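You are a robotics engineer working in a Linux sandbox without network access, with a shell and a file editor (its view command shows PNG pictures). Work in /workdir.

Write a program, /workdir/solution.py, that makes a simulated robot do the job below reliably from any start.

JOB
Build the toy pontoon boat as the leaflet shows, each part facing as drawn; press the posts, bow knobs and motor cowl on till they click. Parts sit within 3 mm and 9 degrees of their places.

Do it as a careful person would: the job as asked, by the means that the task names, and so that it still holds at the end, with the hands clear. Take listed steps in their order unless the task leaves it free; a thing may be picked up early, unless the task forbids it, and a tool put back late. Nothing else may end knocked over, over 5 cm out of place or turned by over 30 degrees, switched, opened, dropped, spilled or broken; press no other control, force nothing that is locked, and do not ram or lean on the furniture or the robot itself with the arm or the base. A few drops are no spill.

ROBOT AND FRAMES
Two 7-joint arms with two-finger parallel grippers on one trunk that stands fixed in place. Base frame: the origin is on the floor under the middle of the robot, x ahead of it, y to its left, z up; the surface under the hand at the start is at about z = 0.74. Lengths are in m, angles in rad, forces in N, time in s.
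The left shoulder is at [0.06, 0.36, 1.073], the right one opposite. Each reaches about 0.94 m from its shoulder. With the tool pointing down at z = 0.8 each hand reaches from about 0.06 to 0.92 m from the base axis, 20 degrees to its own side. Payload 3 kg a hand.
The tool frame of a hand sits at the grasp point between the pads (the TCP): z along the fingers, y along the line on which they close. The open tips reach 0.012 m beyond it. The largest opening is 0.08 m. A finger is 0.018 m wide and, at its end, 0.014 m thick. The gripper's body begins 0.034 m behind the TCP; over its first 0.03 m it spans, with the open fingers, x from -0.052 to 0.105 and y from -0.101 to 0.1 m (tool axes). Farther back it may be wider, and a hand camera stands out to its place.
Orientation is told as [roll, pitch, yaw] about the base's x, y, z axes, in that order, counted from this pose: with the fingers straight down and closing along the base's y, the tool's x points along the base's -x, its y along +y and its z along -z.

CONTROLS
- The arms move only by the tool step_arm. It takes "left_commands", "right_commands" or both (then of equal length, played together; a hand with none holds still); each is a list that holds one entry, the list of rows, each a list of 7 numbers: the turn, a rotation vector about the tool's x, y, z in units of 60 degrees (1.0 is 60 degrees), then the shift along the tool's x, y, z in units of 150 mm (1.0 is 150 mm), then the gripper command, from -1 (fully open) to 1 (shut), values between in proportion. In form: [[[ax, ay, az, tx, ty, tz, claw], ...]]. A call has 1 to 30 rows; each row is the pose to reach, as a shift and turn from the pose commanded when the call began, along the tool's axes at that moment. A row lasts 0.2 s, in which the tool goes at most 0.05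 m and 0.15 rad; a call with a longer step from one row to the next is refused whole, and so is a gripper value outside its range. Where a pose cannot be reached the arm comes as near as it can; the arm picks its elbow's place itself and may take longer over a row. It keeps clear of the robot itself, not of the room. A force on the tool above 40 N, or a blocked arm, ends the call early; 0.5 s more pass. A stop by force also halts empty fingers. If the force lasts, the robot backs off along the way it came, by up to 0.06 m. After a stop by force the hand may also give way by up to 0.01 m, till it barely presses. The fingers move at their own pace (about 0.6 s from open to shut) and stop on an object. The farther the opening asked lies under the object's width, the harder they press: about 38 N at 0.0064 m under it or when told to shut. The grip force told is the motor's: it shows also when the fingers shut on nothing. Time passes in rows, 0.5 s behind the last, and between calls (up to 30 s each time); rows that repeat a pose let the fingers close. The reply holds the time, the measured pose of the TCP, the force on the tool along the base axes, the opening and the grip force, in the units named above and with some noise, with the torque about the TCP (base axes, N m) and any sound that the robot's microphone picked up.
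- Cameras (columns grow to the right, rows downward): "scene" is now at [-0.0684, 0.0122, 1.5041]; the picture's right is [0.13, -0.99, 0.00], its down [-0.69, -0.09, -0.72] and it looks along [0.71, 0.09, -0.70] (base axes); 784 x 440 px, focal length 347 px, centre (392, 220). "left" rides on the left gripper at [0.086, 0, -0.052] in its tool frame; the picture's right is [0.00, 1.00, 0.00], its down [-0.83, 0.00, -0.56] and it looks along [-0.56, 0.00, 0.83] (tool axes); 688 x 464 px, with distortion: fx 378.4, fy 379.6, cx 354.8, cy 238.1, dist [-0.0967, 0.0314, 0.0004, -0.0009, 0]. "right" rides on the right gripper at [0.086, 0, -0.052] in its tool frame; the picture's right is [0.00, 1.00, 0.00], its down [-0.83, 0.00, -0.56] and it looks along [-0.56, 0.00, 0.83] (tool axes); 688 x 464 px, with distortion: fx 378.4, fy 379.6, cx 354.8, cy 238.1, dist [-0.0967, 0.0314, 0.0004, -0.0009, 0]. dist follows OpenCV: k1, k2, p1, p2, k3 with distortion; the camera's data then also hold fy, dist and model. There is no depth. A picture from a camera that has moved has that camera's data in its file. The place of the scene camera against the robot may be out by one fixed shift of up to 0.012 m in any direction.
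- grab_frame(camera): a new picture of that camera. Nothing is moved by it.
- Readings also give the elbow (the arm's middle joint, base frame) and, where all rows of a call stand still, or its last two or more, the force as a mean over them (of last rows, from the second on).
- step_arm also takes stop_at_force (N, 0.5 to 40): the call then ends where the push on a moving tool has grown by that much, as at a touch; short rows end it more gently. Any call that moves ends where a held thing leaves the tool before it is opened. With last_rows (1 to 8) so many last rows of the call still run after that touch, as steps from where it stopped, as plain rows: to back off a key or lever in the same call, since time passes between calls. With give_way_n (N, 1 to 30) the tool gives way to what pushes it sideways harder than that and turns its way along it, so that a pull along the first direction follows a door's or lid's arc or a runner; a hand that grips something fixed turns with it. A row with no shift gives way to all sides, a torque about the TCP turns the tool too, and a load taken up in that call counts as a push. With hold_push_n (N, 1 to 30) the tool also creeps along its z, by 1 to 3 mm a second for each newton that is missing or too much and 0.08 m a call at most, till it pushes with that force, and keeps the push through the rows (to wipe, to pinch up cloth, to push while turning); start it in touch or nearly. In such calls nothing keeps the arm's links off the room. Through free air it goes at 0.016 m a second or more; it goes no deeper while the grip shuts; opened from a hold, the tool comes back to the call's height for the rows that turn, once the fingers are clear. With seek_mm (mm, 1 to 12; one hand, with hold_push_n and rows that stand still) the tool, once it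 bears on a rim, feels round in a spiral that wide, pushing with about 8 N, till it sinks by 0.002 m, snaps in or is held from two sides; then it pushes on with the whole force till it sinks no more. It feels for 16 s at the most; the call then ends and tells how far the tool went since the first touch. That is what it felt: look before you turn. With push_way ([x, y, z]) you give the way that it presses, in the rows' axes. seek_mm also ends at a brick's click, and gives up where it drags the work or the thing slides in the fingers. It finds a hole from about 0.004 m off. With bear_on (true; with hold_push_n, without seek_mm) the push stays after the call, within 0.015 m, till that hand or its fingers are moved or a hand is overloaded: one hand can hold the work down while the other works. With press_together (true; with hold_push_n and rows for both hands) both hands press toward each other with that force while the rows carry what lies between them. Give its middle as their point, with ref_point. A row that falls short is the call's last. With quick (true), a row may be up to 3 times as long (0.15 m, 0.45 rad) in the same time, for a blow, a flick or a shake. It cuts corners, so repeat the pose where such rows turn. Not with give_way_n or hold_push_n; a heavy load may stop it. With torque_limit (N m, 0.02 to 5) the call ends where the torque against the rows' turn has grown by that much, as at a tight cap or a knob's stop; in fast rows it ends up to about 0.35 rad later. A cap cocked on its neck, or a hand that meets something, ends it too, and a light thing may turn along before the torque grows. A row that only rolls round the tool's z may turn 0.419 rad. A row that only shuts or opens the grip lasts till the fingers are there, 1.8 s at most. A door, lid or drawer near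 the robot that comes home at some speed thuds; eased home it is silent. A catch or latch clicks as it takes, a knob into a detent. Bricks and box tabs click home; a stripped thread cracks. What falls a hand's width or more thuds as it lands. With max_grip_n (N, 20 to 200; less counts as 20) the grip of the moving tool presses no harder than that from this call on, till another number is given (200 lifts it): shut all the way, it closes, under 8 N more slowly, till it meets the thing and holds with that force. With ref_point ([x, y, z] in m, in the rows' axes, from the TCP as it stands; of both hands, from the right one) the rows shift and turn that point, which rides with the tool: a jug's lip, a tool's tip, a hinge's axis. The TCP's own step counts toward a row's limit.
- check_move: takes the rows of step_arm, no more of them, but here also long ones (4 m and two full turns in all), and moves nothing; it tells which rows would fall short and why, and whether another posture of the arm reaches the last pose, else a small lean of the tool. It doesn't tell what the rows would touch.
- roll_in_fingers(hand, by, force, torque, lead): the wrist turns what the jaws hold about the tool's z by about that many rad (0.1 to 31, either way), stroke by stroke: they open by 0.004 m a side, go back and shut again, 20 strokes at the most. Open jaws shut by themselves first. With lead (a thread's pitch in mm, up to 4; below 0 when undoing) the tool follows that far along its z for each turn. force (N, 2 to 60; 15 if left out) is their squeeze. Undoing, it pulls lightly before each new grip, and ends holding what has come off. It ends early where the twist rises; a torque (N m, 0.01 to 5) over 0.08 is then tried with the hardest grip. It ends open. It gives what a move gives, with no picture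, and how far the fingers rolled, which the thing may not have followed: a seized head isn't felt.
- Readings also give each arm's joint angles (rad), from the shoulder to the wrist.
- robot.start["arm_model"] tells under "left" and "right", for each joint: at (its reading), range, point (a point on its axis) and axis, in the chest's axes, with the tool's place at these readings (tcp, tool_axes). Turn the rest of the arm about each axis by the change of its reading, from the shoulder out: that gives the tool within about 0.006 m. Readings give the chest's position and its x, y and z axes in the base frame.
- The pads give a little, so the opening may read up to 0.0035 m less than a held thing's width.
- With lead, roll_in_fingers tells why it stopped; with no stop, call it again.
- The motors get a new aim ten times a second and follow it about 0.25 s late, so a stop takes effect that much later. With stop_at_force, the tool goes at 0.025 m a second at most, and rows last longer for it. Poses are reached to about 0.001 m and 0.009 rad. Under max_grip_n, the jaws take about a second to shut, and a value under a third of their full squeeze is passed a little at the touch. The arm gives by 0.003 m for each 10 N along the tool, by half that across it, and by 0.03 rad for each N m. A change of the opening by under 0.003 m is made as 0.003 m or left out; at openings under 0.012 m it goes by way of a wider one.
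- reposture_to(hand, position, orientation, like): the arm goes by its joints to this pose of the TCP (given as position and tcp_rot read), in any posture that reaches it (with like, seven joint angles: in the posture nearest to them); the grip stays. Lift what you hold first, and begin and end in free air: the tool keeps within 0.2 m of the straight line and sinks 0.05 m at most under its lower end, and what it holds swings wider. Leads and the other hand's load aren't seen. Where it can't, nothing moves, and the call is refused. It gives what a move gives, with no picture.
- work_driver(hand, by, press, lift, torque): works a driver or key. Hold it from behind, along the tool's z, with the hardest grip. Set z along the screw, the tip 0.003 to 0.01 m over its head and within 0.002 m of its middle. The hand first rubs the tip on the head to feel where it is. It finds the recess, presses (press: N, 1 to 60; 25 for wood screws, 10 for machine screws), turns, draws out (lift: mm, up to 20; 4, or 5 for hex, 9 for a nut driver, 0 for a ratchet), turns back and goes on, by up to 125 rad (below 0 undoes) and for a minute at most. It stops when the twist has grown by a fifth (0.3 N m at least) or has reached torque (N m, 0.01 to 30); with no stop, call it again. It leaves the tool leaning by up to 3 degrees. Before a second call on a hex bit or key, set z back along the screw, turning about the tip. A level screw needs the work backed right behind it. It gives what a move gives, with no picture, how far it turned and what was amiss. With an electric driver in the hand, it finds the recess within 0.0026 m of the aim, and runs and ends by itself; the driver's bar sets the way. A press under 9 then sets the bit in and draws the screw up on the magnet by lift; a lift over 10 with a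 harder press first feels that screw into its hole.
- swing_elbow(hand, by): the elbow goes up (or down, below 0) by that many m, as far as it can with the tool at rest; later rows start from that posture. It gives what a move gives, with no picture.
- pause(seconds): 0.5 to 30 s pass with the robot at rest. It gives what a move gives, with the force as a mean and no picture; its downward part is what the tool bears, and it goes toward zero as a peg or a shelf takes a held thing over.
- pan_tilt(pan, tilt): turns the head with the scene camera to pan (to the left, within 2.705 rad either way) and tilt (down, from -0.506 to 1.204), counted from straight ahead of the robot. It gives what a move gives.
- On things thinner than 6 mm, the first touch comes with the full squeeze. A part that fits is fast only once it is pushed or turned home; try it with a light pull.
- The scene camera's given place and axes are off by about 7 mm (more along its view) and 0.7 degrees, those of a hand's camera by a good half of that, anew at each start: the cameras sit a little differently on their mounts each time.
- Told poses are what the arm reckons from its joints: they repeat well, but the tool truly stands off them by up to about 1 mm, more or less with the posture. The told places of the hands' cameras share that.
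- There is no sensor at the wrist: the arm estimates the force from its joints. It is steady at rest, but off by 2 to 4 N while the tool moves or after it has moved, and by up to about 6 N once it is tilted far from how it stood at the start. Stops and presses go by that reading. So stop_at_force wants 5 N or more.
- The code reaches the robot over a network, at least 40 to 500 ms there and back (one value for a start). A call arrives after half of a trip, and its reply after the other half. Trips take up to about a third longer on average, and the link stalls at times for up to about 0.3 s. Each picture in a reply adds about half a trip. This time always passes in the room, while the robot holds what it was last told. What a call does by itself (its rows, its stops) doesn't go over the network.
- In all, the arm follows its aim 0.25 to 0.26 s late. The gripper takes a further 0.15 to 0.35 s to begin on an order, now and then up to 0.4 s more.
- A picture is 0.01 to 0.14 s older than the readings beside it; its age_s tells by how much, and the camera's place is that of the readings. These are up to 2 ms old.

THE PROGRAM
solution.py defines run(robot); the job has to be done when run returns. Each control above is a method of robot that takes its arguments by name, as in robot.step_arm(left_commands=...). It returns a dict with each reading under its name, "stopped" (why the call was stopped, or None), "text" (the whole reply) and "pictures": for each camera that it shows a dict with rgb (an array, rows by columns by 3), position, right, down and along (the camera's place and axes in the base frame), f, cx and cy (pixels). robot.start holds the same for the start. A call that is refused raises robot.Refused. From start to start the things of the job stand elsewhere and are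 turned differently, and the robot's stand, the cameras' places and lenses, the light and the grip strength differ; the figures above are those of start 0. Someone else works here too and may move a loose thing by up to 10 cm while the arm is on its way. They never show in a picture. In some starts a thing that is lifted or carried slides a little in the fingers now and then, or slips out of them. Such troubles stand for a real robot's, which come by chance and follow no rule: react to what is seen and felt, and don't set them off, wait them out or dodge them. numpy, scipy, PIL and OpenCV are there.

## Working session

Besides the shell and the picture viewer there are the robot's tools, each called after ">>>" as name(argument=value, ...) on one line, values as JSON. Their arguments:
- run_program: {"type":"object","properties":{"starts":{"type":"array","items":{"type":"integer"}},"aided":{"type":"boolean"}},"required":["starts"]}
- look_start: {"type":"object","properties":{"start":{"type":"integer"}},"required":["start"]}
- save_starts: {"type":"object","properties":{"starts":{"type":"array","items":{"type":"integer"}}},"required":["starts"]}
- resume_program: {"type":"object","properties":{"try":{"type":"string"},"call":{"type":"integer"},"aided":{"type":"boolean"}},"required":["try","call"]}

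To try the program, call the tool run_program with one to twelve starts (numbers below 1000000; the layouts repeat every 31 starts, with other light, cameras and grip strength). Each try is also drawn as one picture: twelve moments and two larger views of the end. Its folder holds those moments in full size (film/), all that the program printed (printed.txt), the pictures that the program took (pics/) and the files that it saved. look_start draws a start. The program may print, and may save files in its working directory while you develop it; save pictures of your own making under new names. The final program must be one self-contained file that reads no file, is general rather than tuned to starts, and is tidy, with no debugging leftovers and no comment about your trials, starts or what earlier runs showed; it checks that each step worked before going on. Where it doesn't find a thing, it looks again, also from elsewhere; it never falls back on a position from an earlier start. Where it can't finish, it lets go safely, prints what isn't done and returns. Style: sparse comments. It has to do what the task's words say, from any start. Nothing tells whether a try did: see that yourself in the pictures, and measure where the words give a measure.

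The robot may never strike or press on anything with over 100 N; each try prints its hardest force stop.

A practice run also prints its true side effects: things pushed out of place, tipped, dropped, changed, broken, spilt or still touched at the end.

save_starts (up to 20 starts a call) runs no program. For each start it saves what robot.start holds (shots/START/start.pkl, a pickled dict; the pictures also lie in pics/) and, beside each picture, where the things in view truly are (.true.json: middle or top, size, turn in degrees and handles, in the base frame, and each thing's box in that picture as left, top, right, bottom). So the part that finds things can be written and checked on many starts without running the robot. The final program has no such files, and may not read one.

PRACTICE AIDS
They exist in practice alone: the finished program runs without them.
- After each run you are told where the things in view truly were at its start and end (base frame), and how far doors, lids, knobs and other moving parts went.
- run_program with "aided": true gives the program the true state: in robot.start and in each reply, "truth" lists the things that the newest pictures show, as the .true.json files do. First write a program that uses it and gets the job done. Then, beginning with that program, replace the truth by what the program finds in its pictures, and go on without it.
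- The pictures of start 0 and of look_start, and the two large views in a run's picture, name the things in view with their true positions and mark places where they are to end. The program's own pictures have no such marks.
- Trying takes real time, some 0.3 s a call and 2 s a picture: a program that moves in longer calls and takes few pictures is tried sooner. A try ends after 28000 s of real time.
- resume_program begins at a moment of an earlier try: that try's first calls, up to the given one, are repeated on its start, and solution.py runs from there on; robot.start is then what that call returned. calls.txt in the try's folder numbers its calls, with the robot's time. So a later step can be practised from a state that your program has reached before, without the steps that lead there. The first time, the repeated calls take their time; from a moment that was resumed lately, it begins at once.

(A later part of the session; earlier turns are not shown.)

```bash
cd /workdir && cat src/40_arm.py src/50_world.py src/55_plan.py
```

```text
# ---------------------------------------------------------------- the arms

DOWN = np.diag([-1.0, 1.0, -1.0, 1.0])
WIDE = 0.08


class Trouble(Exception):
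    """A step didn't work."""


def tool_pose(place, yaw=0, lean=(0, 0, 0)):
    return turned(pose(place, yaw * Z) @ DOWN, lean)


def lean_of(T, upright=-Z):
    """The turn that takes `upright` to the z axis of T."""
    return unit(np.cross(upright, T[:3, 2])) * np.arccos(np.clip(upright @ T[:3, 2], -1, 1))


def backed(tool, by):
    return tool @ pose(-by * Z)


def hand_boxes(opening):
    """Boxes (low and high corner, in the tool's frame) around the fingers and around the rest of the hand."""
    half = 500 * opening
    finger = np.array([[(-9, half, -9), (9, half + 15, 12)], [(-11, half, -17), (11, half + 21, -9)],
                       [(-11, half + 6, -34), (11, half + 28, -17)]])
    body = [[(-32, -102, -108), (32, 102, -34)], [(-52, -20, -80), (-28, 20, -40)], [(28, -25, -90), (112, 25, -47)],
            [(-50, -50, -160), (50, 50, -108)], [(-145, -145, -270), (145, 145, -150)]]
    return np.sort(np.vstack([finger, finger * (1, -1, 1)]), axis=1) / 1000, np.array(body) / 1000


class Arm:
    def __init__(self, robot, side):
        self.robot, self.side, self.camera = robot, side, Camera()
        model = robot.start["arm_model"][side]
        self.shoulder = np.add(robot.start["chest position"], model["point"][1])
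        self.wrist_range = np.sort(-np.sign(np.dot(model["axis"][6], model["tool_axes"][2])) * np.array(model["range"][6]))
        self.reply, self.offset = robot.start, np.zeros(3)
        self.pose, self.opening = self.measured(), WIDE
        self.held = self.grip = None
        self.clicked = False

    def take(self, thing, grip):
        """Shuts the fingers; True if the thing is between them."""
        self.set_opening(0)
        width, off = float(self.read("width")), apply(inverse(thing.pose @ grip.pose), self.measured()[:3, 3])
        if -0.005 < width - grip.width < 0.002:
            self.held, self.grip = thing, grip._replace(pose=grip.pose @ pose(off * (1, 0, 1)), width=width)
        return bool(self.held)

    def follow(self):
        """Moves the held thing along with the hand, as long as the fingers feel it."""
        thing = self.held
        if thing:
            thing.pose = self.pose @ inverse(self.grip.pose)
            if "left the tool" in (self.reply["stopped"] or "") or self.read("width") < min(0.003, self.grip.width / 2):
                self.held, thing.lost = None, True
                raise Trouble(f"the {thing.kind.name} has slipped out")

    def read(self, name):
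        return np.array(self.reply[f"{self.side}_{name}"])

    def measured(self):
        turn = Rotation.from_euler("xyz", self.read("tcp_rot")).as_rotvec()
        return pose(self.read("position") + self.offset, turn) @ DOWN

    def posture(self, tool):
        """The tool's yaw as the wrist can take it, its lean, and what is left of the wrist's range."""
        lean, (low, high) = lean_of(tool), self.wrist_range
        out = backed(tool, 0.207)[:3, 3] - self.shoulder
        middle = np.arctan2(out[1], out[0]) + (low + high) / 2
        twist = wrap(yaw_of(turned(tool, -lean) @ DOWN) - middle)
        return middle + twist, lean, (high - low) / 2 - abs(twist)

    def spare(self, tool):
        """How much farther than this pose the arm could stretch."""
        out = backed(tool, 0.207)[:3, 3] - self.shoulder
        along = out @ tool[:3, 2]
        return 0.719 - np.hypot(along, np.linalg.norm(out - along * tool[:3, 2]) - 0.088)

    def strain(self, tool):
        """0 where the arm takes this pose at ease, infinite where it can't."""
        _, lean, twist = self.posture(tool)
        spare, twist = self.spare(tool), twist - 0.3 * np.linalg.norm(lean)
        if spare < 0.005 or twist < 0.15:
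            return np.inf
        return max(0, 1 - spare / 0.03) + 0.5 * max(0, 1 - twist / 0.6)

    def way(self, *stops, step=0.04):
        """Poses one row apart, through the stops."""
        poses = []
        for start, goal in zip(stops, stops[1:]):
            (yaw0, lean0, _), (yaw1, lean1, _) = self.posture(start), self.posture(goal)
            turn = abs(yaw1 - yaw0) + np.linalg.norm(lean1 - lean0)
            count = int(np.ceil(max(np.linalg.norm(goal[:3, 3] - start[:3, 3]) / step, turn / 0.13) - 1e-6))
            poses += [tool_pose(start[:3, 3] * (1 - t) + goal[:3, 3] * t, yaw0 * (1 - t) + yaw1 * t,
                                lean0 * (1 - t) + lean1 * t) for t in np.arange(1, count + 1) / max(count, 1)]
        return poses

    def play(self, poses, **options):
        """Moves through the poses; False if it was stopped."""
        for first in range(0, len(poses), 23):
            batch = poses[first:first + 23]
            steps = [inverse(self.pose) @ goal for goal in batch]
            rows = [[*(turn_of(step) / (60 * DEG)).tolist(), *(step[:3, 3] / 0.15).tolist(),
                     float(1 - 2 * self.opening / WIDE)] for step in steps]
            self.reply = self.robot.step_arm(**{f"{self.side}_commands": [rows]}, **options)
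            self.clicked |= bool(re.search("heard:.*(snap|click)", self.reply["text"]))
            halted = self.reply["stopped"] or "commanded pose is now" in self.reply["text"]
            self.pose = self.measured() if halted else batch[-1]
            self.follow()
            if halted:
                return False
        return True

    def glide(self, *goals, step=0.03, **options):
        return self.play(self.way(self.pose, *goals, step=step) or [self.pose], **options)

    def settle(self, goal):
        """Goes to a pose near by in free air, and makes up for what the arm stays off it."""
        for _ in range(3):
            self.glide(goal)
            miss = (self.measured() - goal)[:3, 3]
            self.pose = shifted(goal, miss)
            if np.linalg.norm(miss[:2]) < 0.0003:
                break

    def push_down(self, by, force, step):
        """Goes down till it meets this force, then eases off; gives the height at which it has come to rest."""
        self.glide(shifted(self.pose, -by * Z), step=step, stop_at_force=force)
        rest = self.measured()[2, 3]
        if rest > self.pose[2, 3] + 0.001:
            self.glide(shifted(self.pose, (rest - self.pose[2, 3]) * Z))
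        return rest

    def straighten(self):
        """Takes the same pose anew if the elbow has wandered round."""
        if abs(self.read("joint angles")[2]) > 0.6:
            with contextlib.suppress(self.robot.Refused):
                self.reply = self.robot.reposture_to(
                    hand=self.side, position=self.read("position").tolist(), orientation=self.read("tcp_rot").tolist(),
                    like=self.robot.start[f"{self.side}_joint angles"])
                self.pose = self.measured()

    def set_opening(self, opening):
        self.opening = min(opening, WIDE)
        self.play([self.pose])

    def view(self):
        picture = self.robot.grab_frame(camera=self.side)["pictures"][self.side]
        view = View(picture, self.camera, float(self.read("width")))
        self.pose, self.offset = view.tool, view.tool[:3, 3] - self.read("position")
        self.follow()
        return view


# ---------------------------------------------------------------- what stands where

CELL = 0.005
CELLS = np.stack(np.meshgrid(np.arange(0.4, 1.15, CELL), np.arange(-0.65, 1.0, CELL), LEVEL, indexing="ij"), -1)[:, :, 0]


def gap(boxes, frame, points, most=0.02):
    """The least distance from the points to boxes that ride on `frame`, up to `most`."""
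    points = apply(inverse(frame), points)
    points = points[((points > boxes.min((0, 1)) - most) & (points < boxes.max((0, 1)) + most)).all(1)]
    for low, high in boxes:
        near = points[(points[:, 2] > low[2] - most) & (points[:, 2] < high[2] + most)]
        if len(near):
            most = min(most, np.sqrt((np.maximum(np.maximum(low - near, near - high), 0) ** 2).sum(1).min()))
    return most


def height(boxes, frame):
    """How far boxes that ride on `frame` are above the table."""
    return frame[2, 3] + (boxes * frame[2, :3]).min(1).sum(1).min() - LEVEL


def cloud(things, near=None):
    points = np.vstack([np.zeros((0, 3))] + [
        apply(thing.pose, np.vstack([thing.kind.skin[0], thing.kind.corners[::2]])) for thing in things])
    return points if near is None else points[np.linalg.norm(points[:, :2] - near[:2], axis=1) < 0.25]


class World:
    def __init__(self):
        self.leaflet = Thing(LEAFLET)
        self.boat = Stack("hull", [(HULL, np.eye(4))])
        self.rack = Stack("post rack", [(RACK, np.eye(4))] + [(POST, seat) for seat in RACK_SEATS], None, np.pi)
        self.things = [self.leaflet, self.boat, self.rack] + [Thing(kind) for kind in (
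            CANOPY, RED_PLANK, GREEN_PLANK, MIDDLE_PLANK, BENCH, BENCH, BENCH, TABLE, CHAIR, COOLER, CONSOLE,
            OUTBOARD, COWL, RED_KNOB, GREEN_KNOB)]
        self.bare = np.zeros(CELLS.shape[:2], bool)

    def known(self, *but):
        return [thing for thing in self.things if thing.pose is not None and thing not in but]

    def confirm(self, view, thing):
        """Refines a thing's pose, if the view shows it about where it was."""
        scene, before = self.known(thing), thing.pose
        fit([view], thing, scene, view.camera.freedom)
        verdict = Verdict(view, thing, scene)
        if not verdict.good:
            thing.pose = before
        return verdict.good

    def seek(self, view, thing, within, shown=0.5, edges=0, toppled=False):
        """Searches the table in a view for a thing, around where it was. `shown` and `edges` are the least asked."""
        scene, near = self.known(thing), (0.78, 0.15) if thing.pose is None else thing.middle
        maps, rests = view.unexplained(scene), [rest for rest, _ in thing.kind.rests] if toppled else [np.eye(4)]
        places = [place for rest in rests for place in guesses(view, maps, thing.kind, shifted(rest, LEVEL * Z), near, within)]
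        if not places:
            return False
        best = best_of([view], thing.kind, places, scene)
        verdict = Verdict(view, best, scene)
        found = verdict.sure and verdict.shown > shown and verdict.edges > edges
        if found:
            thing.pose, thing.stand, thing.lost = best.pose, None, False
        return found

    def rummage(self, views, thing):
        """Searches close views from several sides for a thing that may lie anyhow, also on the boat."""
        scene, others = self.known(thing), self.known(thing, self.boat)
        maps = [view.surprises(others, self.boat) if self.boat in scene else view.unexplained(others) for view in views]
        places = free_guesses(views, maps, thing, 0.16)
        places += [place for view, layers in zip(views, maps)
                   for place in guesses(view, layers, thing.kind, pose(LEVEL * Z), thing.middle, 0.16)[:2]]
        best = best_of(views, thing.kind, places, scene, FREELY)
        resting = Thing(thing.kind, thing.kind.resting(best.pose))
        if abs(resting.middle[2] - best.middle[2]) < 0.0025 and resting.pose[2, :3] @ best.pose[2, :3] > 0.985 or \
                not thing.kind.period and abs(resting.middle[2] - best.middle[2]) < 0.002 and \
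                abs(np.arcsin(resting.pose[2, 2]) - np.arcsin(best.pose[2, 2])) < 0.17:
            fit(views, best := resting, scene)
        verdicts = [verdict for verdict in (Verdict(view, best, scene) for view in views) if verdict.enough]
        twins = [other for stack in scene for other in (stack.members() if isinstance(stack, Stack) else [stack])
                 if other.kind is thing.kind and np.linalg.norm(other.middle - best.middle) < 0.008]
        found = not twins and sum(verdict.fits for verdict in verdicts) >= max(2, len(verdicts) - 1)
        if found:
            thing.pose, thing.stand, thing.lost = best.pose, None, False
        return found

    def sight(self, view, thing):
        """Locates a thing closely, and brings its neighbours up to date."""
        self.update(view, thing)
        if thing.stand is not None:
            thing.pose = self.rack.pose @ thing.stand
        best = best_of([view], thing.kind, [thing.pose], self.known(thing), margin=7)
        verdict = Verdict(view, best, self.known(thing))
        thing.lost = not verdict.fits
        if verdict.fits:
            thing.pose = best.pose
        if thing.lost or verdict.edges < 0.85:
            self.seek(view, thing, 0.13, edges=verdict.fits * verdict.edges + 0.08)

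    def take_in(self, view):
        """Finds what a survey view shows, and learns the camera's mount from it."""
        if self.leaflet.pose is None:
            self.leaflet.pose = search_leaflet(view)
        seen = []
        for thing in self.things[1:]:
            if thing.pose is None:
                found = self.seek(view, thing, 0.65, 0.7)
            else:
                found = Verdict(view, thing, self.known(thing)).shown > 0.3 and (
                    self.confirm(view, thing) or self.seek(view, thing, 0.02))
            if found:
                seen.append(thing)
        traces = [Trace(view, thing, self.known(thing), 0.001) for thing in seen]
        for trace in traces:
            trace.weight = trace.trust(1)
        view.camera.calibrate(traces)
        self.bare |= view.read(view.unexplained([]), 0, CELLS) > 0.7

    def update(self, view, *but):
        """Follows the things around the hand that have been moved."""
        for thing in self.known(self.leaflet, *but):
            if np.linalg.norm((thing.middle - view.tool[:3, 3])[:2]) < 0.16 + thing.kind.radius:
                verdict = Verdict(view, thing, self.known(thing))
                if not (verdict.good or verdict.enough and self.confirm(view, thing) or self.seek(view, thing, 0.12)):
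                    thing.lost |= verdict.enough and verdict.colour < 0.4 and not verdict.fits

    def spots(self, kind, yaws, others):
        """Places (x, y, yaw) on the table for a thing of this kind, and the room that is left around it there."""
        count, labels, stats, _ = cv2.connectedComponentsWithStats(
            cv2.morphologyEx(self.bare.astype(np.uint8), cv2.MORPH_OPEN, np.ones((3, 3))))
        top = np.argwhere(labels == 1 + stats[1:, cv2.CC_STAT_AREA].argmax())
        table = cv2.fillConvexPoly(np.zeros(self.bare.shape, np.uint8), cv2.convexHull(top[:, ::-1].astype(np.int32)), 1)
        free = np.ones_like(table)
        points = cloud(others)
        cells = np.clip(((points[points[:, 2] < LEVEL + 0.15] - CELLS[0, 0]) / CELL).round().astype(int)[:, :2],
                        0, np.array(free.shape) - 1)
        free[tuple(cells.T)] = 0
        room = np.minimum(cv2.distanceTransform(cv2.erode(free, np.ones((2, 2))), cv2.DIST_L2, 5),
                          2 * cv2.distanceTransform(table, cv2.DIST_L2, 5)) * CELL
        found = []
        for yaw in yaws:
            outline = (apply(pose(turn=yaw * Z), kind.corners)[:, 1::-1] / CELL).round().astype(np.int32)
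            half = np.abs(outline).max()
            foot = cv2.fillConvexPoly(np.zeros((2 * half + 1,) * 2, np.uint8), cv2.convexHull(outline + half), 1)
            left = cv2.erode(room, foot, borderValue=0)
            found.append(np.column_stack([CELLS[left > 0][:, :2], np.full((left > 0).sum(), yaw), left[left > 0]]))
        return np.vstack(found)


# ---------------------------------------------------------------- the leaflet's steps, and how the parts are held

Grip = namedtuple("Grip", "pose width cost")
Hold = namedtuple("Hold", "place yaw width cost slides rise", defaults=(0, (), 0))
Plan = namedtuple("Plan", "cost arm grip opening goal")
NO_PLAN = Plan(np.inf, None, None, None, None)


class Step:
    """A part's seat on the boat: x runs to the bow, y to port.

    The pins meet the part `entry` above its seat, and it is let go of `drop` above it.
    """

    def __init__(self, kind, x, y, z, carrier, yaw=0, entry=9, drop=0, clicks=False):
        self.kind, self.carrier, self.entry, self.drop, self.clicks = kind, carrier, entry / 1000, drop / 1000, clicks
        self.seat = pose(np.array([x, y, z]) / 1000, yaw * DEG * Z)


DECK = 47
STEPS = [
    Step(MIDDLE_PLANK, 0, 0, 38, HULL),
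    Step(RED_PLANK, 0, 50, 38, HULL, entry=18, drop=7), Step(GREEN_PLANK, 0, -50, 38, HULL, entry=18, drop=7),
    Step(COOLER, -80, 0, DECK, MIDDLE_PLANK), Step(TABLE, 58, 0, DECK, MIDDLE_PLANK),
    Step(BENCH, -60, 52, DECK, RED_PLANK), Step(BENCH, 58, 52, DECK, RED_PLANK),
    Step(BENCH, 58, -52, DECK, GREEN_PLANK, yaw=180),
    Step(CHAIR, -79, -48, DECK, GREEN_PLANK), Step(CONSOLE, -34, -48, DECK, GREEN_PLANK),
    Step(OUTBOARD, -163, 0, 12, HULL),
    Step(GREEN_KNOB, 113, -58, DECK, HULL, clicks=True), Step(RED_KNOB, 113, 58, DECK, HULL, clicks=True),
    Step(COWL, -163, 0, 59, OUTBOARD, clicks=True),
    *[Step(POST, x, y, DECK, HULL, clicks=True) for x in BEAMS[:2] for y in both(58)],
    Step(CANOPY, -60, 0, DECK + 75.3, POST)]

# The TCP's place, the tool's yaw (None for any), the width there, and how far the hand may slide and rise.
BY_EDGES = Hold((0, 0, 15), 0, 49, slides=(15, 30, 50))
HOLDS = {
    HULL: [Hold((-7, 0, 38), 90, 18, slides=(12,))],
    MIDDLE_PLANK: [BY_EDGES, Hold((-80, 0, 22), 90, 7.8, 1.8)],
    RED_PLANK: [BY_EDGES, Hold((38, 2, 22), 90, 6, 2.2)],
    GREEN_PLANK: [BY_EDGES, Hold((-34, 2, 22), 90, 7.8, 1.8)],
    COOLER: [Hold((0, 0, 19), 0, 23, 0, (9,), 6), Hold((0, 0, 19), 90, 33, 0.1, (6,), 6)],
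    TABLE: [Hold((0, 0, 28), None, 32, rise=5)],
    BENCH: [Hold((0, 12.5, 31), 0, 9, 0, (15,)), Hold((0, 0, 16), 0, 34, 0.5), Hold((0, 0, 15), 90, 66, 0.8, (9,))],
    CHAIR: [Hold((-3, 0, 17), 0, 26), Hold((-8.5, 0, 35), 90, 7, 0.6, (6,))],
    CONSOLE: [Hold((0, 0, 25), 0, 32, 0, (5,), 6), Hold((-1.5, 0, 27), 90, 25, 1, (7,), 5)],
    OUTBOARD: [Hold((0, 0, 43), None, 30, rise=5)],
    COWL: [Hold((0, 0, 16), None, 30.8, rise=3)],
    RED_KNOB: [Hold((0, 0, 16), None, 14.8, rise=2)], GREEN_KNOB: [Hold((0, 0, 16), None, 14.8, rise=2)],
    POST: [Hold((0, 0, z), None, 13.2, (65 - z) / 50) for z in (65, 42, 15)],
    CANOPY: [Hold((0, 0, 20), 0, 24)]}


def grips(thing, up, most_lean):
    """The ways to hold a thing from above, as poses of the tool; both they and `up` are in the thing's frame."""
    found, floor = [], (thing.kind.corners @ up).min()
    for hold in HOLDS[thing.base]:
        point = np.array(hold.place) / 1000
        for yaw in np.arange(0, 360, 15) if hold.yaw is None else (hold.yaw, hold.yaw + 180):
            closing = pose(turn=yaw * DEG * Z)[:3, 1]
            if abs(closing @ up) > (0.15 if hold.yaw is None else 0.65):
                continue
            frame, ahead = pose(point), unit(np.cross(up, closing))
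            frame[:3, :3] = np.column_stack([ahead, closing, np.cross(ahead, closing)])
            for lean, slide, rise in itertools.product(np.arange(-most_lean, most_lean + 1, 10) * DEG,
                                                       [0, *hold.slides, *np.negative(hold.slides)], {0, hold.rise}):
                lift = max(0, 1000 * (floor - point @ up) + 14) + 12 * np.cos(lean) + 9 * abs(np.sin(lean)) - 12
                cost = hold.cost + 2 * abs(lean) + 4 * abs(closing @ up) + 0.003 * abs(slide) / thing.kind.radius + rise / 15
                found.append(Grip(frame @ pose((slide * X - (lift + rise) * Z) / 1000, lean * Y), hold.width / 1000, cost))
    return found


def stances(thing):
    """Poses, with their costs, in which to let go of a thing so that it comes to stand, or nearer to that."""
    if thing.upright:
        return [(np.eye(4), 0)]
    return [(thing.kind.grounded(turned(rest, tilt * axis)), 3 * (1 - rest[2, 2]) + 4 * tilt)
            for rest, tipping in thing.kind.rests if rest[2, 2] > thing.pose[2, 2] + 0.3 or rest[2, 2] > 0.99
            for tilt in np.arange(0, 0.7 * tipping, 5 * DEG) for axis in ((X, -X, Y, -Y) if tilt else (X,))]


def access(arm, thing, place, grip, points):
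    """The cost of having the hand about a thing that rests at `place`, and the opening to use there."""
    tool = place @ grip.pose
    fingers, body = hand_boxes(grip.width)
    if abs(tool[2, 1]) > 0.65 or tool[2, 2] > -0.5 or height(body, tool) < 0.004 or height(fingers, tool) < 0.0005:
        return np.inf, None
    cost = max(arm.strain(tool), arm.strain(shifted(tool, 0.09 * Z)))
    if cost == np.inf:
        return cost, None
    ups = [shifted(tool, up * Z) for up in (0, 0.02, 0.045, 0.08)]
    room = min(height(body, tool), gap(body, grip.pose, thing.kind.corners), *(gap(body, up, points) for up in ups))
    if room < 0.004:
        return np.inf, None
    points = points[points[:, 2] > LEVEL + height(fingers, tool) - 0.0005]
    opening = min(WIDE, grip.width + np.clip(min(gap(fingers, up, points) for up in ups), 0.004, 0.016))
    slack = min((opening - grip.width) / 2, *(gap(hand_boxes(opening)[0], up, points) for up in ups))
    if slack < 0.0015:
        return np.inf, None
    return cost + max(0, 1 - room / 0.015) + 3 * max(0, 1 - slack / 0.006) ** 2, opening


def ways_to_take(arms, thing, place, others, most_lean=50):
    """Plans, as yet without a goal, to pick up a thing that stands at `place`; the cheapest first."""
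    points, ways = cloud(others, place[:3, 3]), []
    for arm, grip in itertools.product(arms, grips(thing, place[2, :3], most_lean)):
        cost, opening = access(arm, thing, place, grip, points)
        if cost < np.inf:
            ways.append(Plan(grip.cost + cost, arm, grip, opening, None))
    return sorted(ways, key=lambda way: way.cost)


def likeness_of(way):
    """What tells ways of taking a round thing apart."""
    return way.arm.side, *way.grip.pose[2].round(4)


def plan_move(ways, thing, goals, others, onward=lambda goal: 0):
    """The cheapest of the ways that leads to one of the goals. These come in the order of their own costs."""
    best = NO_PLAN
    if not thing.kind.period and thing.upright:
        alike = itertools.groupby(sorted(ways, key=likeness_of), likeness_of)
        ways = sorted((next(group) for _, group in alike), key=lambda way: way.cost)
    for goal, extra in goals:
        if not ways or ways[0].cost + extra > best.cost - 0.05:
            break
        points, found = cloud(others, goal[:3, 3]), best
        for way in ways:
            if way.cost + extra < found.cost:
                cost = way.cost + extra + access(way.arm, thing, goal, way.grip, points)[0]
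                if cost < found.cost - 0.05:
                    found = way._replace(cost=cost, goal=goal)
        if found is not best:
            best = min(best, found._replace(cost=found.cost + onward(goal)), key=lambda plan: plan.cost)
    return best
```

```bash
cd /workdir && cat src/60_job.py
```

```text
def reach_left(arm, spots, points=np.zeros((1, 3))):
    """How far an upright hand could reach beyond the farthest of a thing's points, with the thing at each spot."""
    turns = Rotation.from_rotvec(spots[:, 2:3] * Z).as_matrix()[:, :2]
    places = spots[:, None, :2] + np.einsum("nij,kj->nki", turns, points)
    return 0.8 - np.linalg.norm(places - arm.shoulder[:2], axis=2).max(1)


def choice(spots, costs, step=0.025, count=100):
    """The cheapest spots that differ from each other, as poses with their costs."""
    order = np.argsort(costs)
    _, firsts = np.unique(np.column_stack([spots[order, :2] // step, spots[order, 2]]), axis=0, return_index=True)
    return [(pose((*spots[i, :2], LEVEL), spots[i, 2] * Z), costs[i]) for i in order[np.sort(firsts)[:count]]]


# ---------------------------------------------------------------- handling things

SURVEY = {  # place of the TCP, yaw and forward lean in degrees
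    "left": [((0.62, 0.15, 1.06), 0, 22), ((0.60, 0.52, 1.04), 0, -5), ((0.64, 0.62, 1.02), 80, 0),
             *[((0.68, 0.30, 0.91), yaw, 0) for yaw in (80, -5, -90, -175)]],
    "right": [((0.64, -0.12, 1.04), 0, 22), ((0.60, -0.16, 1.0), 0, -12),
              *[((0.72, -0.17, 0.91), yaw, 0) for yaw in (-70, 15, 100, 185)]]}
HOVER = 0.09
CRUISE = 0.065
SNUG = (0.0003, 0.001, 0.002, 0.005, 0.005, 0.02)
LOOSE = (0.005, 0.001, 0.005, 0.01, 0.2, 0.05)


class Hands:
    def __init__(self, robot):
        self.world = World()
        self.left, self.right = self.arms = Arm(robot, "left"), Arm(robot, "right")
        self.active = None

    def route(self, arm, goal):
        """The lowest way to a pose on which the hand and its load keep clear of all things."""
        points, boxes = cloud(self.world.known(arm.held)), [(np.vstack(hand_boxes(arm.opening)), np.eye(4))]
        if arm.held:
            boxes.append((arm.held.kind.bounds, inverse(arm.grip.pose)))

        def room(tool):
            return min(min(gap(part, tool @ seat, points), height(part, tool @ seat)) for part, seat in boxes)
        needs, ends = np.minimum((room(arm.pose) - 0.002, 1, room(goal) - 0.002), 0.015), (arm.pose, goal)
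        lowest = max(end[2, 3] + CRUISE - height(part, end @ seat) for end in ends for part, seat in boxes)
        for top, back in itertools.product(np.arange(max(lowest, min(arm.pose[2, 3], goal[2, 3])), 1.15, 0.02), (0, 0.08)):
            stops = [arm.pose, *(shifted(end, (-back, 0, max(0, top - end[2, 3]))) for end in ends), goal]
            legs = [arm.way(a, b, step=0.03 if arm.held else 0.04) for a, b in zip(stops, stops[1:])]
            if all(arm.spare(tool) > 0 and room(tool) >= need for leg, need in zip(legs, needs) for tool in leg):
                return [tool for leg in legs for tool in leg + leg[-1:]]
        raise Trouble("there is no free way for the arm")

    def travel(self, arm, goal):
        for _ in range(3):
            if arm.play(self.route(arm, goal)):
                return
        raise Trouble("the arm is held up")

    def park(self, arm):
        self.travel(arm, tool_pose((0.5, 0.6 * np.sign(arm.shoulder[1]), 1.03)))
        arm.straighten()

    def use(self, arm):
        """Leaves the table to one arm."""
        if arm is not self.active:
            self.active = None
            self.park(self.right if arm is self.left else self.left)
            self.active = arm

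    def look_from(self, arm, place, yaw, lean=0):
        """A view from this pose, or from the nearest one on the way to the shoulder that the arm can take."""
        self.use(arm)
        tool = tool_pose(place, yaw * DEG, -lean * DEG * Y)
        while arm.spare(tool) < 0.02:
            tool = shifted(tool, 0.01 * unit((arm.shoulder - tool[:3, 3]) * (1, 1, 0)))
        while arm.strain(tool) == np.inf:
            tool = turned(tool, 0.2 * Z)
        if not arm.held:
            arm.opening = WIDE
        self.travel(arm, tool)
        return arm.view()

    def survey(self):
        for arm in self.arms:
            for lookout in SURVEY[arm.side]:
                self.world.take_in(self.look_from(arm, *lookout))
            arm.camera.calibrated = True

    def inspect(self, thing):
        """Looks from three sides for a thing around where it was; False if it isn't there."""
        arm = min(self.arms, key=lambda arm: np.linalg.norm(arm.shoulder - thing.middle) - 0.1 * (arm is self.active))
        above, views = (*thing.middle[:2], LEVEL + 0.16 + 0.7 * thing.kind.radius), []
        for yaw in (-110, 10, 130) if arm is self.left else (-130, -10, 110):
            views.append(self.look_from(arm, above, yaw))
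            self.world.update(views[-1], thing)
        return self.world.rummage(views, thing)

    def hunt(self, thing):
        """Looks for a thing around where it was, then all over the table; False if it is nowhere."""
        if thing.pose is not None and self.inspect(thing):
            return True
        for arm in sorted(self.arms, key=lambda arm: arm is not self.active):
            for lookout in SURVEY[arm.side]:
                view = self.look_from(arm, *lookout)
                for toppled in (False, True):
                    if self.world.seek(view, thing, 0.65, toppled=toppled) and self.inspect(thing):
                        return True
        thing.lost = False
        return False

    def find(self, *needed):
        """Hunts for the things that have gone from their places."""
        for thing in self.world.things:
            if (thing.lost or thing.pose is None and thing in needed) and not self.hunt(thing) and thing in needed:
                thing.lost = True
                raise Trouble(f"the {thing.kind.name} is nowhere to be seen")

    def pick(self, thing, plan):
        """Lifts a thing as planned; False if things have turned out otherwise."""
        world, arm, grip, planned = self.world, plan.arm, plan.grip, thing.pose
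        self.use(arm)
        arm.opening = plan.opening
        self.travel(arm, shifted(planned @ grip.pose, HOVER * Z))
        views = []
        for above in (0.035, 0):
            views.append(arm.view())
            world.sight(views[-1], thing)
            if any(other.lost for other in world.things) or not close(planned, thing.pose, 0.01, 0.2):
                break
            if not above and close(planned, thing.pose, 0.003, 0.1):
                fit(views, thing, world.known(thing), CLOSELY, (0.0015, 0.001))
            cost, opening = access(arm, thing, thing.pose, grip, cloud(world.known(thing), thing.middle))
            if cost == np.inf:
                break
            arm.opening, planned, tool = opening, thing.pose, thing.pose @ grip.pose
            arm.settle(shifted(tool, Z * (arm.pose - tool)[2, 3]))
            if not arm.glide(shifted(tool, above * Z), step=0.02 if above else 0.005, stop_at_force=12):
                break
        else:
            if arm.take(thing, grip):
                thing.stand = None
                arm.glide(shifted(arm.pose, 0.015 * Z), step=0.005)
                return True
            arm.set_opening(opening)
        arm.glide(shifted(arm.pose, Z * max(0, (planned @ grip.pose)[2, 3] + HOVER - arm.pose[2, 3])))
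        return False

    def look_held(self, arm):
        """A view in which the held thing's place in the fingers has been measured."""
        view, thing = arm.view(), arm.held
        scene, frame = self.world.known(thing), turned(view.tool, -lean_of(view.tool))

        def attempt(freedom, x, z, pitch):
            shade = Thing(thing.kind, frame @ pose((x, 0, z), pitch * Y) @ inverse(frame) @ thing.pose)
            fit([view], shade, scene, freedom, frame=frame)
            verdict, moved = Verdict(view, shade, scene), inverse(frame) @ shade.pose @ inverse(thing.pose) @ frame
            oddness = np.linalg.norm(moved[:3, 3] * (20, 20, 8)) + 0.6 * np.linalg.norm(turn_of(moved))
            return verdict.colour + verdict.edges - oddness, verdict, shade.pose
        tried = [attempt(SNUG, 0, z, 0) for z in (0, 0.005)]
        if max(verdict.edges for _, verdict, _ in tried) < 0.8:
            tried += [attempt(LOOSE, *start) for start in itertools.product(both(0.006) + (0,), (0, 0.007), both(0.25) + (0,))]
        _, verdict, place = max(tried, key=lambda entry: entry[0])
        if verdict.fits:
            thing.pose, arm.grip = place, arm.grip._replace(pose=inverse(place) @ view.tool)
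        elif Verdict(view, thing, scene).colour < 0.5:
            raise Trouble(f"the {thing.kind.name} has shifted in the fingers")
        view.hand = Stack("hand", [(view.hand.kind, np.eye(4)), (thing.kind, inverse(arm.grip.pose))], view.tool)
        return view

    def release(self, arm, by=0.008):
        arm.held = None
        arm.set_opening(float(arm.read("width")) + by)
        arm.glide(shifted(arm.pose, 0.01 * Z), step=0.005)
        arm.glide(shifted(arm.pose, 0.06 * Z))

    def set_down(self, arm, goal):
        world, thing = self.world, arm.held
        self.travel(arm, shifted(goal @ arm.grip.pose, CRUISE * Z))
        world.update(self.look_held(arm), thing)
        points, tool = cloud(world.known(thing), goal[:3, 3]), goal @ arm.grip.pose
        if gap(thing.kind.bounds, goal, points) < 0.002 or \
                access(arm, thing, goal, arm.grip, points)[0] == np.inf:
            raise Trouble(f"there is no room for the {thing.kind.name}")
        arm.glide(shifted(tool, CRUISE * Z))
        arm.glide(shifted(tool, -0.001 * Z), step=0.005, stop_at_force=8)
        self.release(arm, 0.008 if goal[2, 2] > 0.999 else 0.014)
        thing.pose, thing.lost = thing.kind.resting(goal), goal[2, 2] < 0.999

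    def open_spots(self, thing, arm, away_from=()):
        """Goals for a thing within easy reach of an arm, with room around them and not far from where it is."""
        spots = self.world.spots(thing.kind, np.arange(0, 360, 30) * DEG, [*self.world.known(thing), *away_from])
        costs = 6 - 3 * np.minimum(np.minimum(spots[:, 3], 0.09) / 0.05, reach_left(arm, spots) / 0.03)
        costs += 3 * np.linalg.norm(spots[:, :2] - thing.middle[:2], axis=1) + 1.5 * (reach_left(self.left, spots) < 0.02)
        for other in away_from:
            costs += 50 * np.maximum(0, 0.2 - np.linalg.norm(spots[:, :2] - other.middle[:2], axis=1))
        goals = [(goal @ stance, cost + extra) for goal, cost in choice(spots, costs) for stance, extra in stances(thing)]
        return sorted(goals, key=lambda goal: goal[1])

    def move(self, thing, goals, **options):
        """Sets a thing down on one of the goals that `goals` gives for an arm; False if there is no way to."""
        for _ in range(5):
            self.find(thing)
            others = self.world.known(thing)
            plans = [plan_move(ways, thing, goals(arm), others, **options) for arm in self.arms
                     if (ways := ways_to_take([arm], thing, thing.pose, others))]
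            plan = min([NO_PLAN, *plans], key=lambda plan: plan.cost)
            if plan is NO_PLAN:
                return False
            if self.pick(thing, plan):
                self.set_down(plan.arm, plan.goal)
                return True
        raise Trouble(f"the {thing.kind.name} can't be picked up")

    def set_aside(self, thing, away_from=()):
        """Stands a thing on an open spot, or else one that is in its way."""
        world = self.world
        if self.move(thing, lambda arm: self.open_spots(thing, arm, away_from)):
            return
        fixed = [other for other in (world.leaflet, world.rack, world.boat, *away_from) if other in world.known(thing)]
        loose = [other for other in world.known(thing, *fixed) if np.linalg.norm(other.middle - thing.middle) < 0.3]
        clouds, options = [cloud([other]) for other in loose], []
        for way in ways_to_take(self.arms, thing, thing.pose, fixed)[:60]:
            blockers = [other for other, points in zip(loose, clouds)
                        if access(way.arm, thing, thing.pose, way.grip, points)[0] == np.inf]
            if blockers:
                options.append((way.cost + 2 * len(blockers), blockers))
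        if not options:
            raise Trouble(f"there is no way to move the {thing.kind.name}")
        blockers = min(options, key=lambda option: option[0])[1]
        self.set_aside(min(blockers, key=lambda other: other.middle[0]), (*away_from, thing))

    def let_go(self):
        """Lowers whatever is held onto an open spot, also if its place in the fingers is in doubt."""
        for arm in self.arms:
            thing = arm.held
            if thing:
                way = Plan(0, arm, arm.grip, None, None)
                plan = plan_move([way], thing, self.open_spots(thing, arm), self.world.known(thing))
                if plan is not NO_PLAN:
                    self.travel(arm, shifted(plan.goal @ arm.grip.pose, CRUISE * Z))
                fingers, _ = hand_boxes(arm.grip.width)
                arm.push_down(height(fingers, arm.pose) - 0.001, 7, 0.002)
                self.release(arm, 0.014)
                thing.lost = True


# ---------------------------------------------------------------- the job

ON_PINS = (0.0005, 0.0005, 0.01, 0.02, 0.02, 0.1)
HOPS = np.array([(0, 0, 0), (1.3, 0, 0), (-1.3, 0, 0), (0, 1.1, 0), (0, -1.1, 0), (2.6, 0, 0), (-2.6, 0, 0)]) / 1000


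class Job(Hands):
    def __init__(self, robot):
        super().__init__(robot)
        self.todo = list(STEPS)

    def yards(self, *ignored):
        """Goals for the hull at which the left arm reaches every seat."""
        world = self.world
        spots = world.spots(HULL, np.arange(0, 360, 5) * DEG, world.known(world.boat, *ignored))
        reach = reach_left(self.left, spots, np.array([step.seat[:3, 3] for step in STEPS]))
        return choice(spots, 4 - 3 * np.minimum(spots[:, 3] / 0.04, reach / 0.025) - 5 * np.minimum(reach, 0.06), 0.01)

    def make_yard(self):
        """Brings the hull within the left arm's reach, after clearing a place for it."""
        world = self.world
        self.find(*world.things)
        loose = world.known(world.leaflet, world.rack, world.boat)
        for movable in ([], [thing for thing in loose if thing.kind is CANOPY], loose):
            yards = self.yards(*movable)
            if yards and yards[0][1] < 2.7:
                break
        yard = Thing(HULL, yards[0][0])
        for thing in movable:
            for _ in range(5):
                if gap(HULL.bounds, yard.pose, cloud([thing]), 0.03) < 0.025:
                    self.set_aside(thing, [yard])
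        if not self.move(world.boat, lambda arm: self.yards()):
            raise Trouble("there is no way to move the hull")

    def seats(self, step):
        """The poses in which a part may be let go of on the boat."""
        return [(self.world.boat.pose @ shifted(step.seat, step.drop * Z) @ pose(turn=spin * Z), 0)
                for spin in np.arange(0, 6.28, step.kind.period or 30 * DEG)]

    def mounting(self, thing, place, step):
        """The plan to mount a thing that stands at `place`; its cost leaves out what the seat asks in any case."""
        others, seats = self.world.known(thing), self.seats(step)
        for lean in range(0, 50, 10):
            at_seat = ways_to_take([self.left], thing, seats[0][0], others, lean)
            if at_seat:
                plan = plan_move(ways_to_take([self.left], thing, place, others, lean + 10), thing, seats, others)
                return plan._replace(cost=max(0, plan.cost - at_seat[0].cost))
        raise Trouble(f"the seat of the {thing.kind.name} is out of reach")

    def stage(self, thing, step):
        """Puts a thing on a free spot from which it can be mounted, or does something that leads there."""
        def goals(arm):
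            spots = self.world.spots(thing.kind, np.arange(0, 360, 30) * DEG, self.world.known(thing))
            reach = np.minimum(reach_left(self.left, spots), reach_left(arm, spots) + 0.05)
            return choice(spots, 6 - 3 * np.minimum(np.minimum(spots[:, 3], 0.09) / 0.05, reach / 0.02))

        def onward(goal):
            cost = self.mounting(thing, goal, step).cost
            return cost if cost < 2 else np.inf
        if not (thing.upright and self.move(thing, goals, onward=onward)):
            self.set_aside(thing)

    def part_for(self, step):
        world = self.world
        if step.kind is POST and not any(thing.kind is POST for thing in world.things):
            *rest, (_, stand) = world.rack.pieces
            world.rack.arrange(rest)
            world.things.append(Thing(POST, world.rack.pose @ stand))
            world.things[-1].stand = stand
        return min((thing for thing in world.known() if thing.kind is step.kind),
                   key=lambda thing: np.linalg.norm(thing.middle - self.left.shoulder) - thing.lost)

    def in_place(self, step, thing):
        """Whether a part has fallen into its seat and needs no more."""
        seats = [shifted(seat, -step.drop * Z) for seat, _ in self.seats(step)]
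        return not step.clicks and any(close(seat, thing.pose, 0.003, 0.3) for seat in seats) and self.seated(step, thing, 0)

    def fetch(self, step, thing):
        """Picks up a part with the left hand and gives the plan to mount it, or None if it is in place."""
        for _ in range(12):
            self.find(thing, self.world.boat)
            if self.in_place(step, thing):
                return None
            plan = self.mounting(thing, thing.pose, step) if thing.upright else NO_PLAN
            if plan.cost > 2.5:
                self.stage(thing, step)
            elif self.pick(thing, plan):
                return plan
        raise Trouble(f"the {step.kind.name} can't be picked up")

    def seat_in(self, views, step):
        """Where the views show the seat of a step, going by the pieces that carry it."""
        world, boat, view = self.world, self.world.boat, views[-1]
        scene = world.known(boat, self.left.held)
        fit(views, boat, scene, CLOSELY)
        verdict, place = Verdict(view, boat, scene), boat.pose
        if verdict.edges < 0.75 and world.seek(view, boat, 0.13, 0.2, verdict.edges + 0.1):
            if not close(place, boat.pose, 0.003, 0.03):
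                raise Trouble("the boat has been moved")
        elif not verdict.fits:
            boat.lost = True
            raise Trouble("the boat is not in sight")
        carrier = Stack("carrier", [piece for piece in boat.pieces if piece[0] is step.carrier], boat.pose)
        scene += [piece for piece in boat.members() if piece.kind is not step.carrier]
        fit(views, carrier, scene, (0.0003, 0.0003, 0, 0, 0, 0.002), (0.0015, 0.001))
        return carrier.pose @ step.seat

    def line_up(self, step, spin):
        """Brings the held part just above its pins; gives the tool's pose at which it is to be let go of."""
        arm, views = self.left, []
        aim = shifted(self.world.boat.pose @ step.seat @ spin @ arm.grip.pose, step.drop * Z)
        for above in (0.03, 0.004):
            for _ in range(4):
                tool, hover = aim, shifted(aim, (step.entry - step.drop + above) * Z)
                if np.linalg.norm((hover - arm.pose)[:2, 3]) > 0.01:
                    self.travel(arm, hover)
                else:
                    arm.glide(shifted(arm.pose, Z * max(0, (hover - arm.pose)[2, 3])),
                              shifted(hover, Z * max(0, (arm.pose - hover)[2, 3])), hover, step=0.01)
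                views.append(self.look_held(arm))
                aim = shifted(self.seat_in(views[-2:], step) @ spin @ arm.grip.pose, step.drop * Z)
                if close(tool, aim, 0.003, 0.06):
                    break
        return aim

    def insert(self, step, spin):
        """Lowers the held part onto its pins, trying a little aside if it comes to stand on them."""
        arm = self.left
        for hop in HOPS:
            tool = self.line_up(step, spin)
            above = (arm.pose - tool)[2, 3]
            arm.settle(shifted(tool, (tool[:3, :3] @ hop) * (1, 1, 0) + above * Z))
            if arm.push_down(above + 0.004, 10, 0.001) < tool[2, 3] + (0.006 if step.clicks else 0.004):
                return
        raise Trouble(f"the {step.kind.name} doesn't go onto its pins")

    def press(self):
        """Pushes the held part home, with a new grip for each harder try; True once it has clicked."""
        arm = self.left
        for force in (26, 31, 34, 34):
            if not arm.clicked:
                arm.push_down(0.03, force, 0.0015)
            if not arm.clicked:
                arm.set_opening(arm.grip.width + 0.006)
                arm.set_opening(0)
        return arm.clicked

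    def seated(self, step, thing, first_yaw=None):
        """Looks whether a part sits in its seat and faces as it should, if need be from other sides too."""
        world, arm = self.world, self.left
        for yaw in (first_yaw, 120, 240):
            view = arm.view() if yaw is None else self.look_from(arm, thing.middle + 0.12 * Z, yaw)
            seat, scene = self.seat_in([view], step), world.known(thing)
            facing = best_of([view], thing.kind, [seat], scene, margin=7).pose
            thing.pose = seat if close(seat, facing, 1, 1) else facing
            fit([view], thing, scene, ON_PINS)
            verdict = Verdict(view, thing, scene)
            if verdict.fits and close(seat, thing.pose, 0.0025, 0.1):
                return True
        thing.lost = True
        return False

    def fit_on(self, step, plan):
        world, arm, thing = self.world, plan.arm, plan.arm.held
        arm.clicked = False
        self.insert(step, pose(turn=yaw_of(inverse(world.boat.pose @ step.seat) @ plan.goal) * Z))
        clicked = step.clicks and self.press()
        self.release(arm)
        thing.pose = world.boat.pose @ step.seat
        if not (clicked or self.seated(step, thing)):
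            raise Trouble(f"the {step.kind.name} isn't in its seat")
        if step.clicks and not clicked:
            print(f"Not done: the {step.kind.name} is in its seat, but was not heard to click.")

    def mount(self, step):
        thing, boat = self.part_for(step), self.world.boat
        if plan := self.fetch(step, thing):
            self.fit_on(step, plan)
        self.world.things.remove(thing)
        boat.arrange(boat.pieces + [(step.kind, step.seat)])
        self.todo.remove(step)

    def insist(self, action, *arguments):
        """Does something, starting it afresh a few times if it goes wrong."""
        for tries_left in reversed(range(6)):
            try:
                self.let_go()
                return action(*arguments)
            except Trouble:
                if not tries_left:
                    raise
                if self.active and not self.active.held:
                    self.active.glide(shifted(self.active.pose, np.clip(0.9 - self.active.pose[2, 3], 0, 0.05) * Z))

    def build(self):
        self.insist(self.survey)
        self.insist(self.make_yard)
        while self.todo:
            self.insist(self.mount, self.todo[0])


def run(robot):
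    job = Job(robot)
    try:
        job.build()
    except (Trouble, robot.Refused) as trouble:
        print(f"Stopped, as {trouble}. Not mounted: {', '.join(step.kind.name for step in job.todo)}.")
    with contextlib.suppress(Trouble, robot.Refused):
        job.insist(job.park, job.active or job.left)
```

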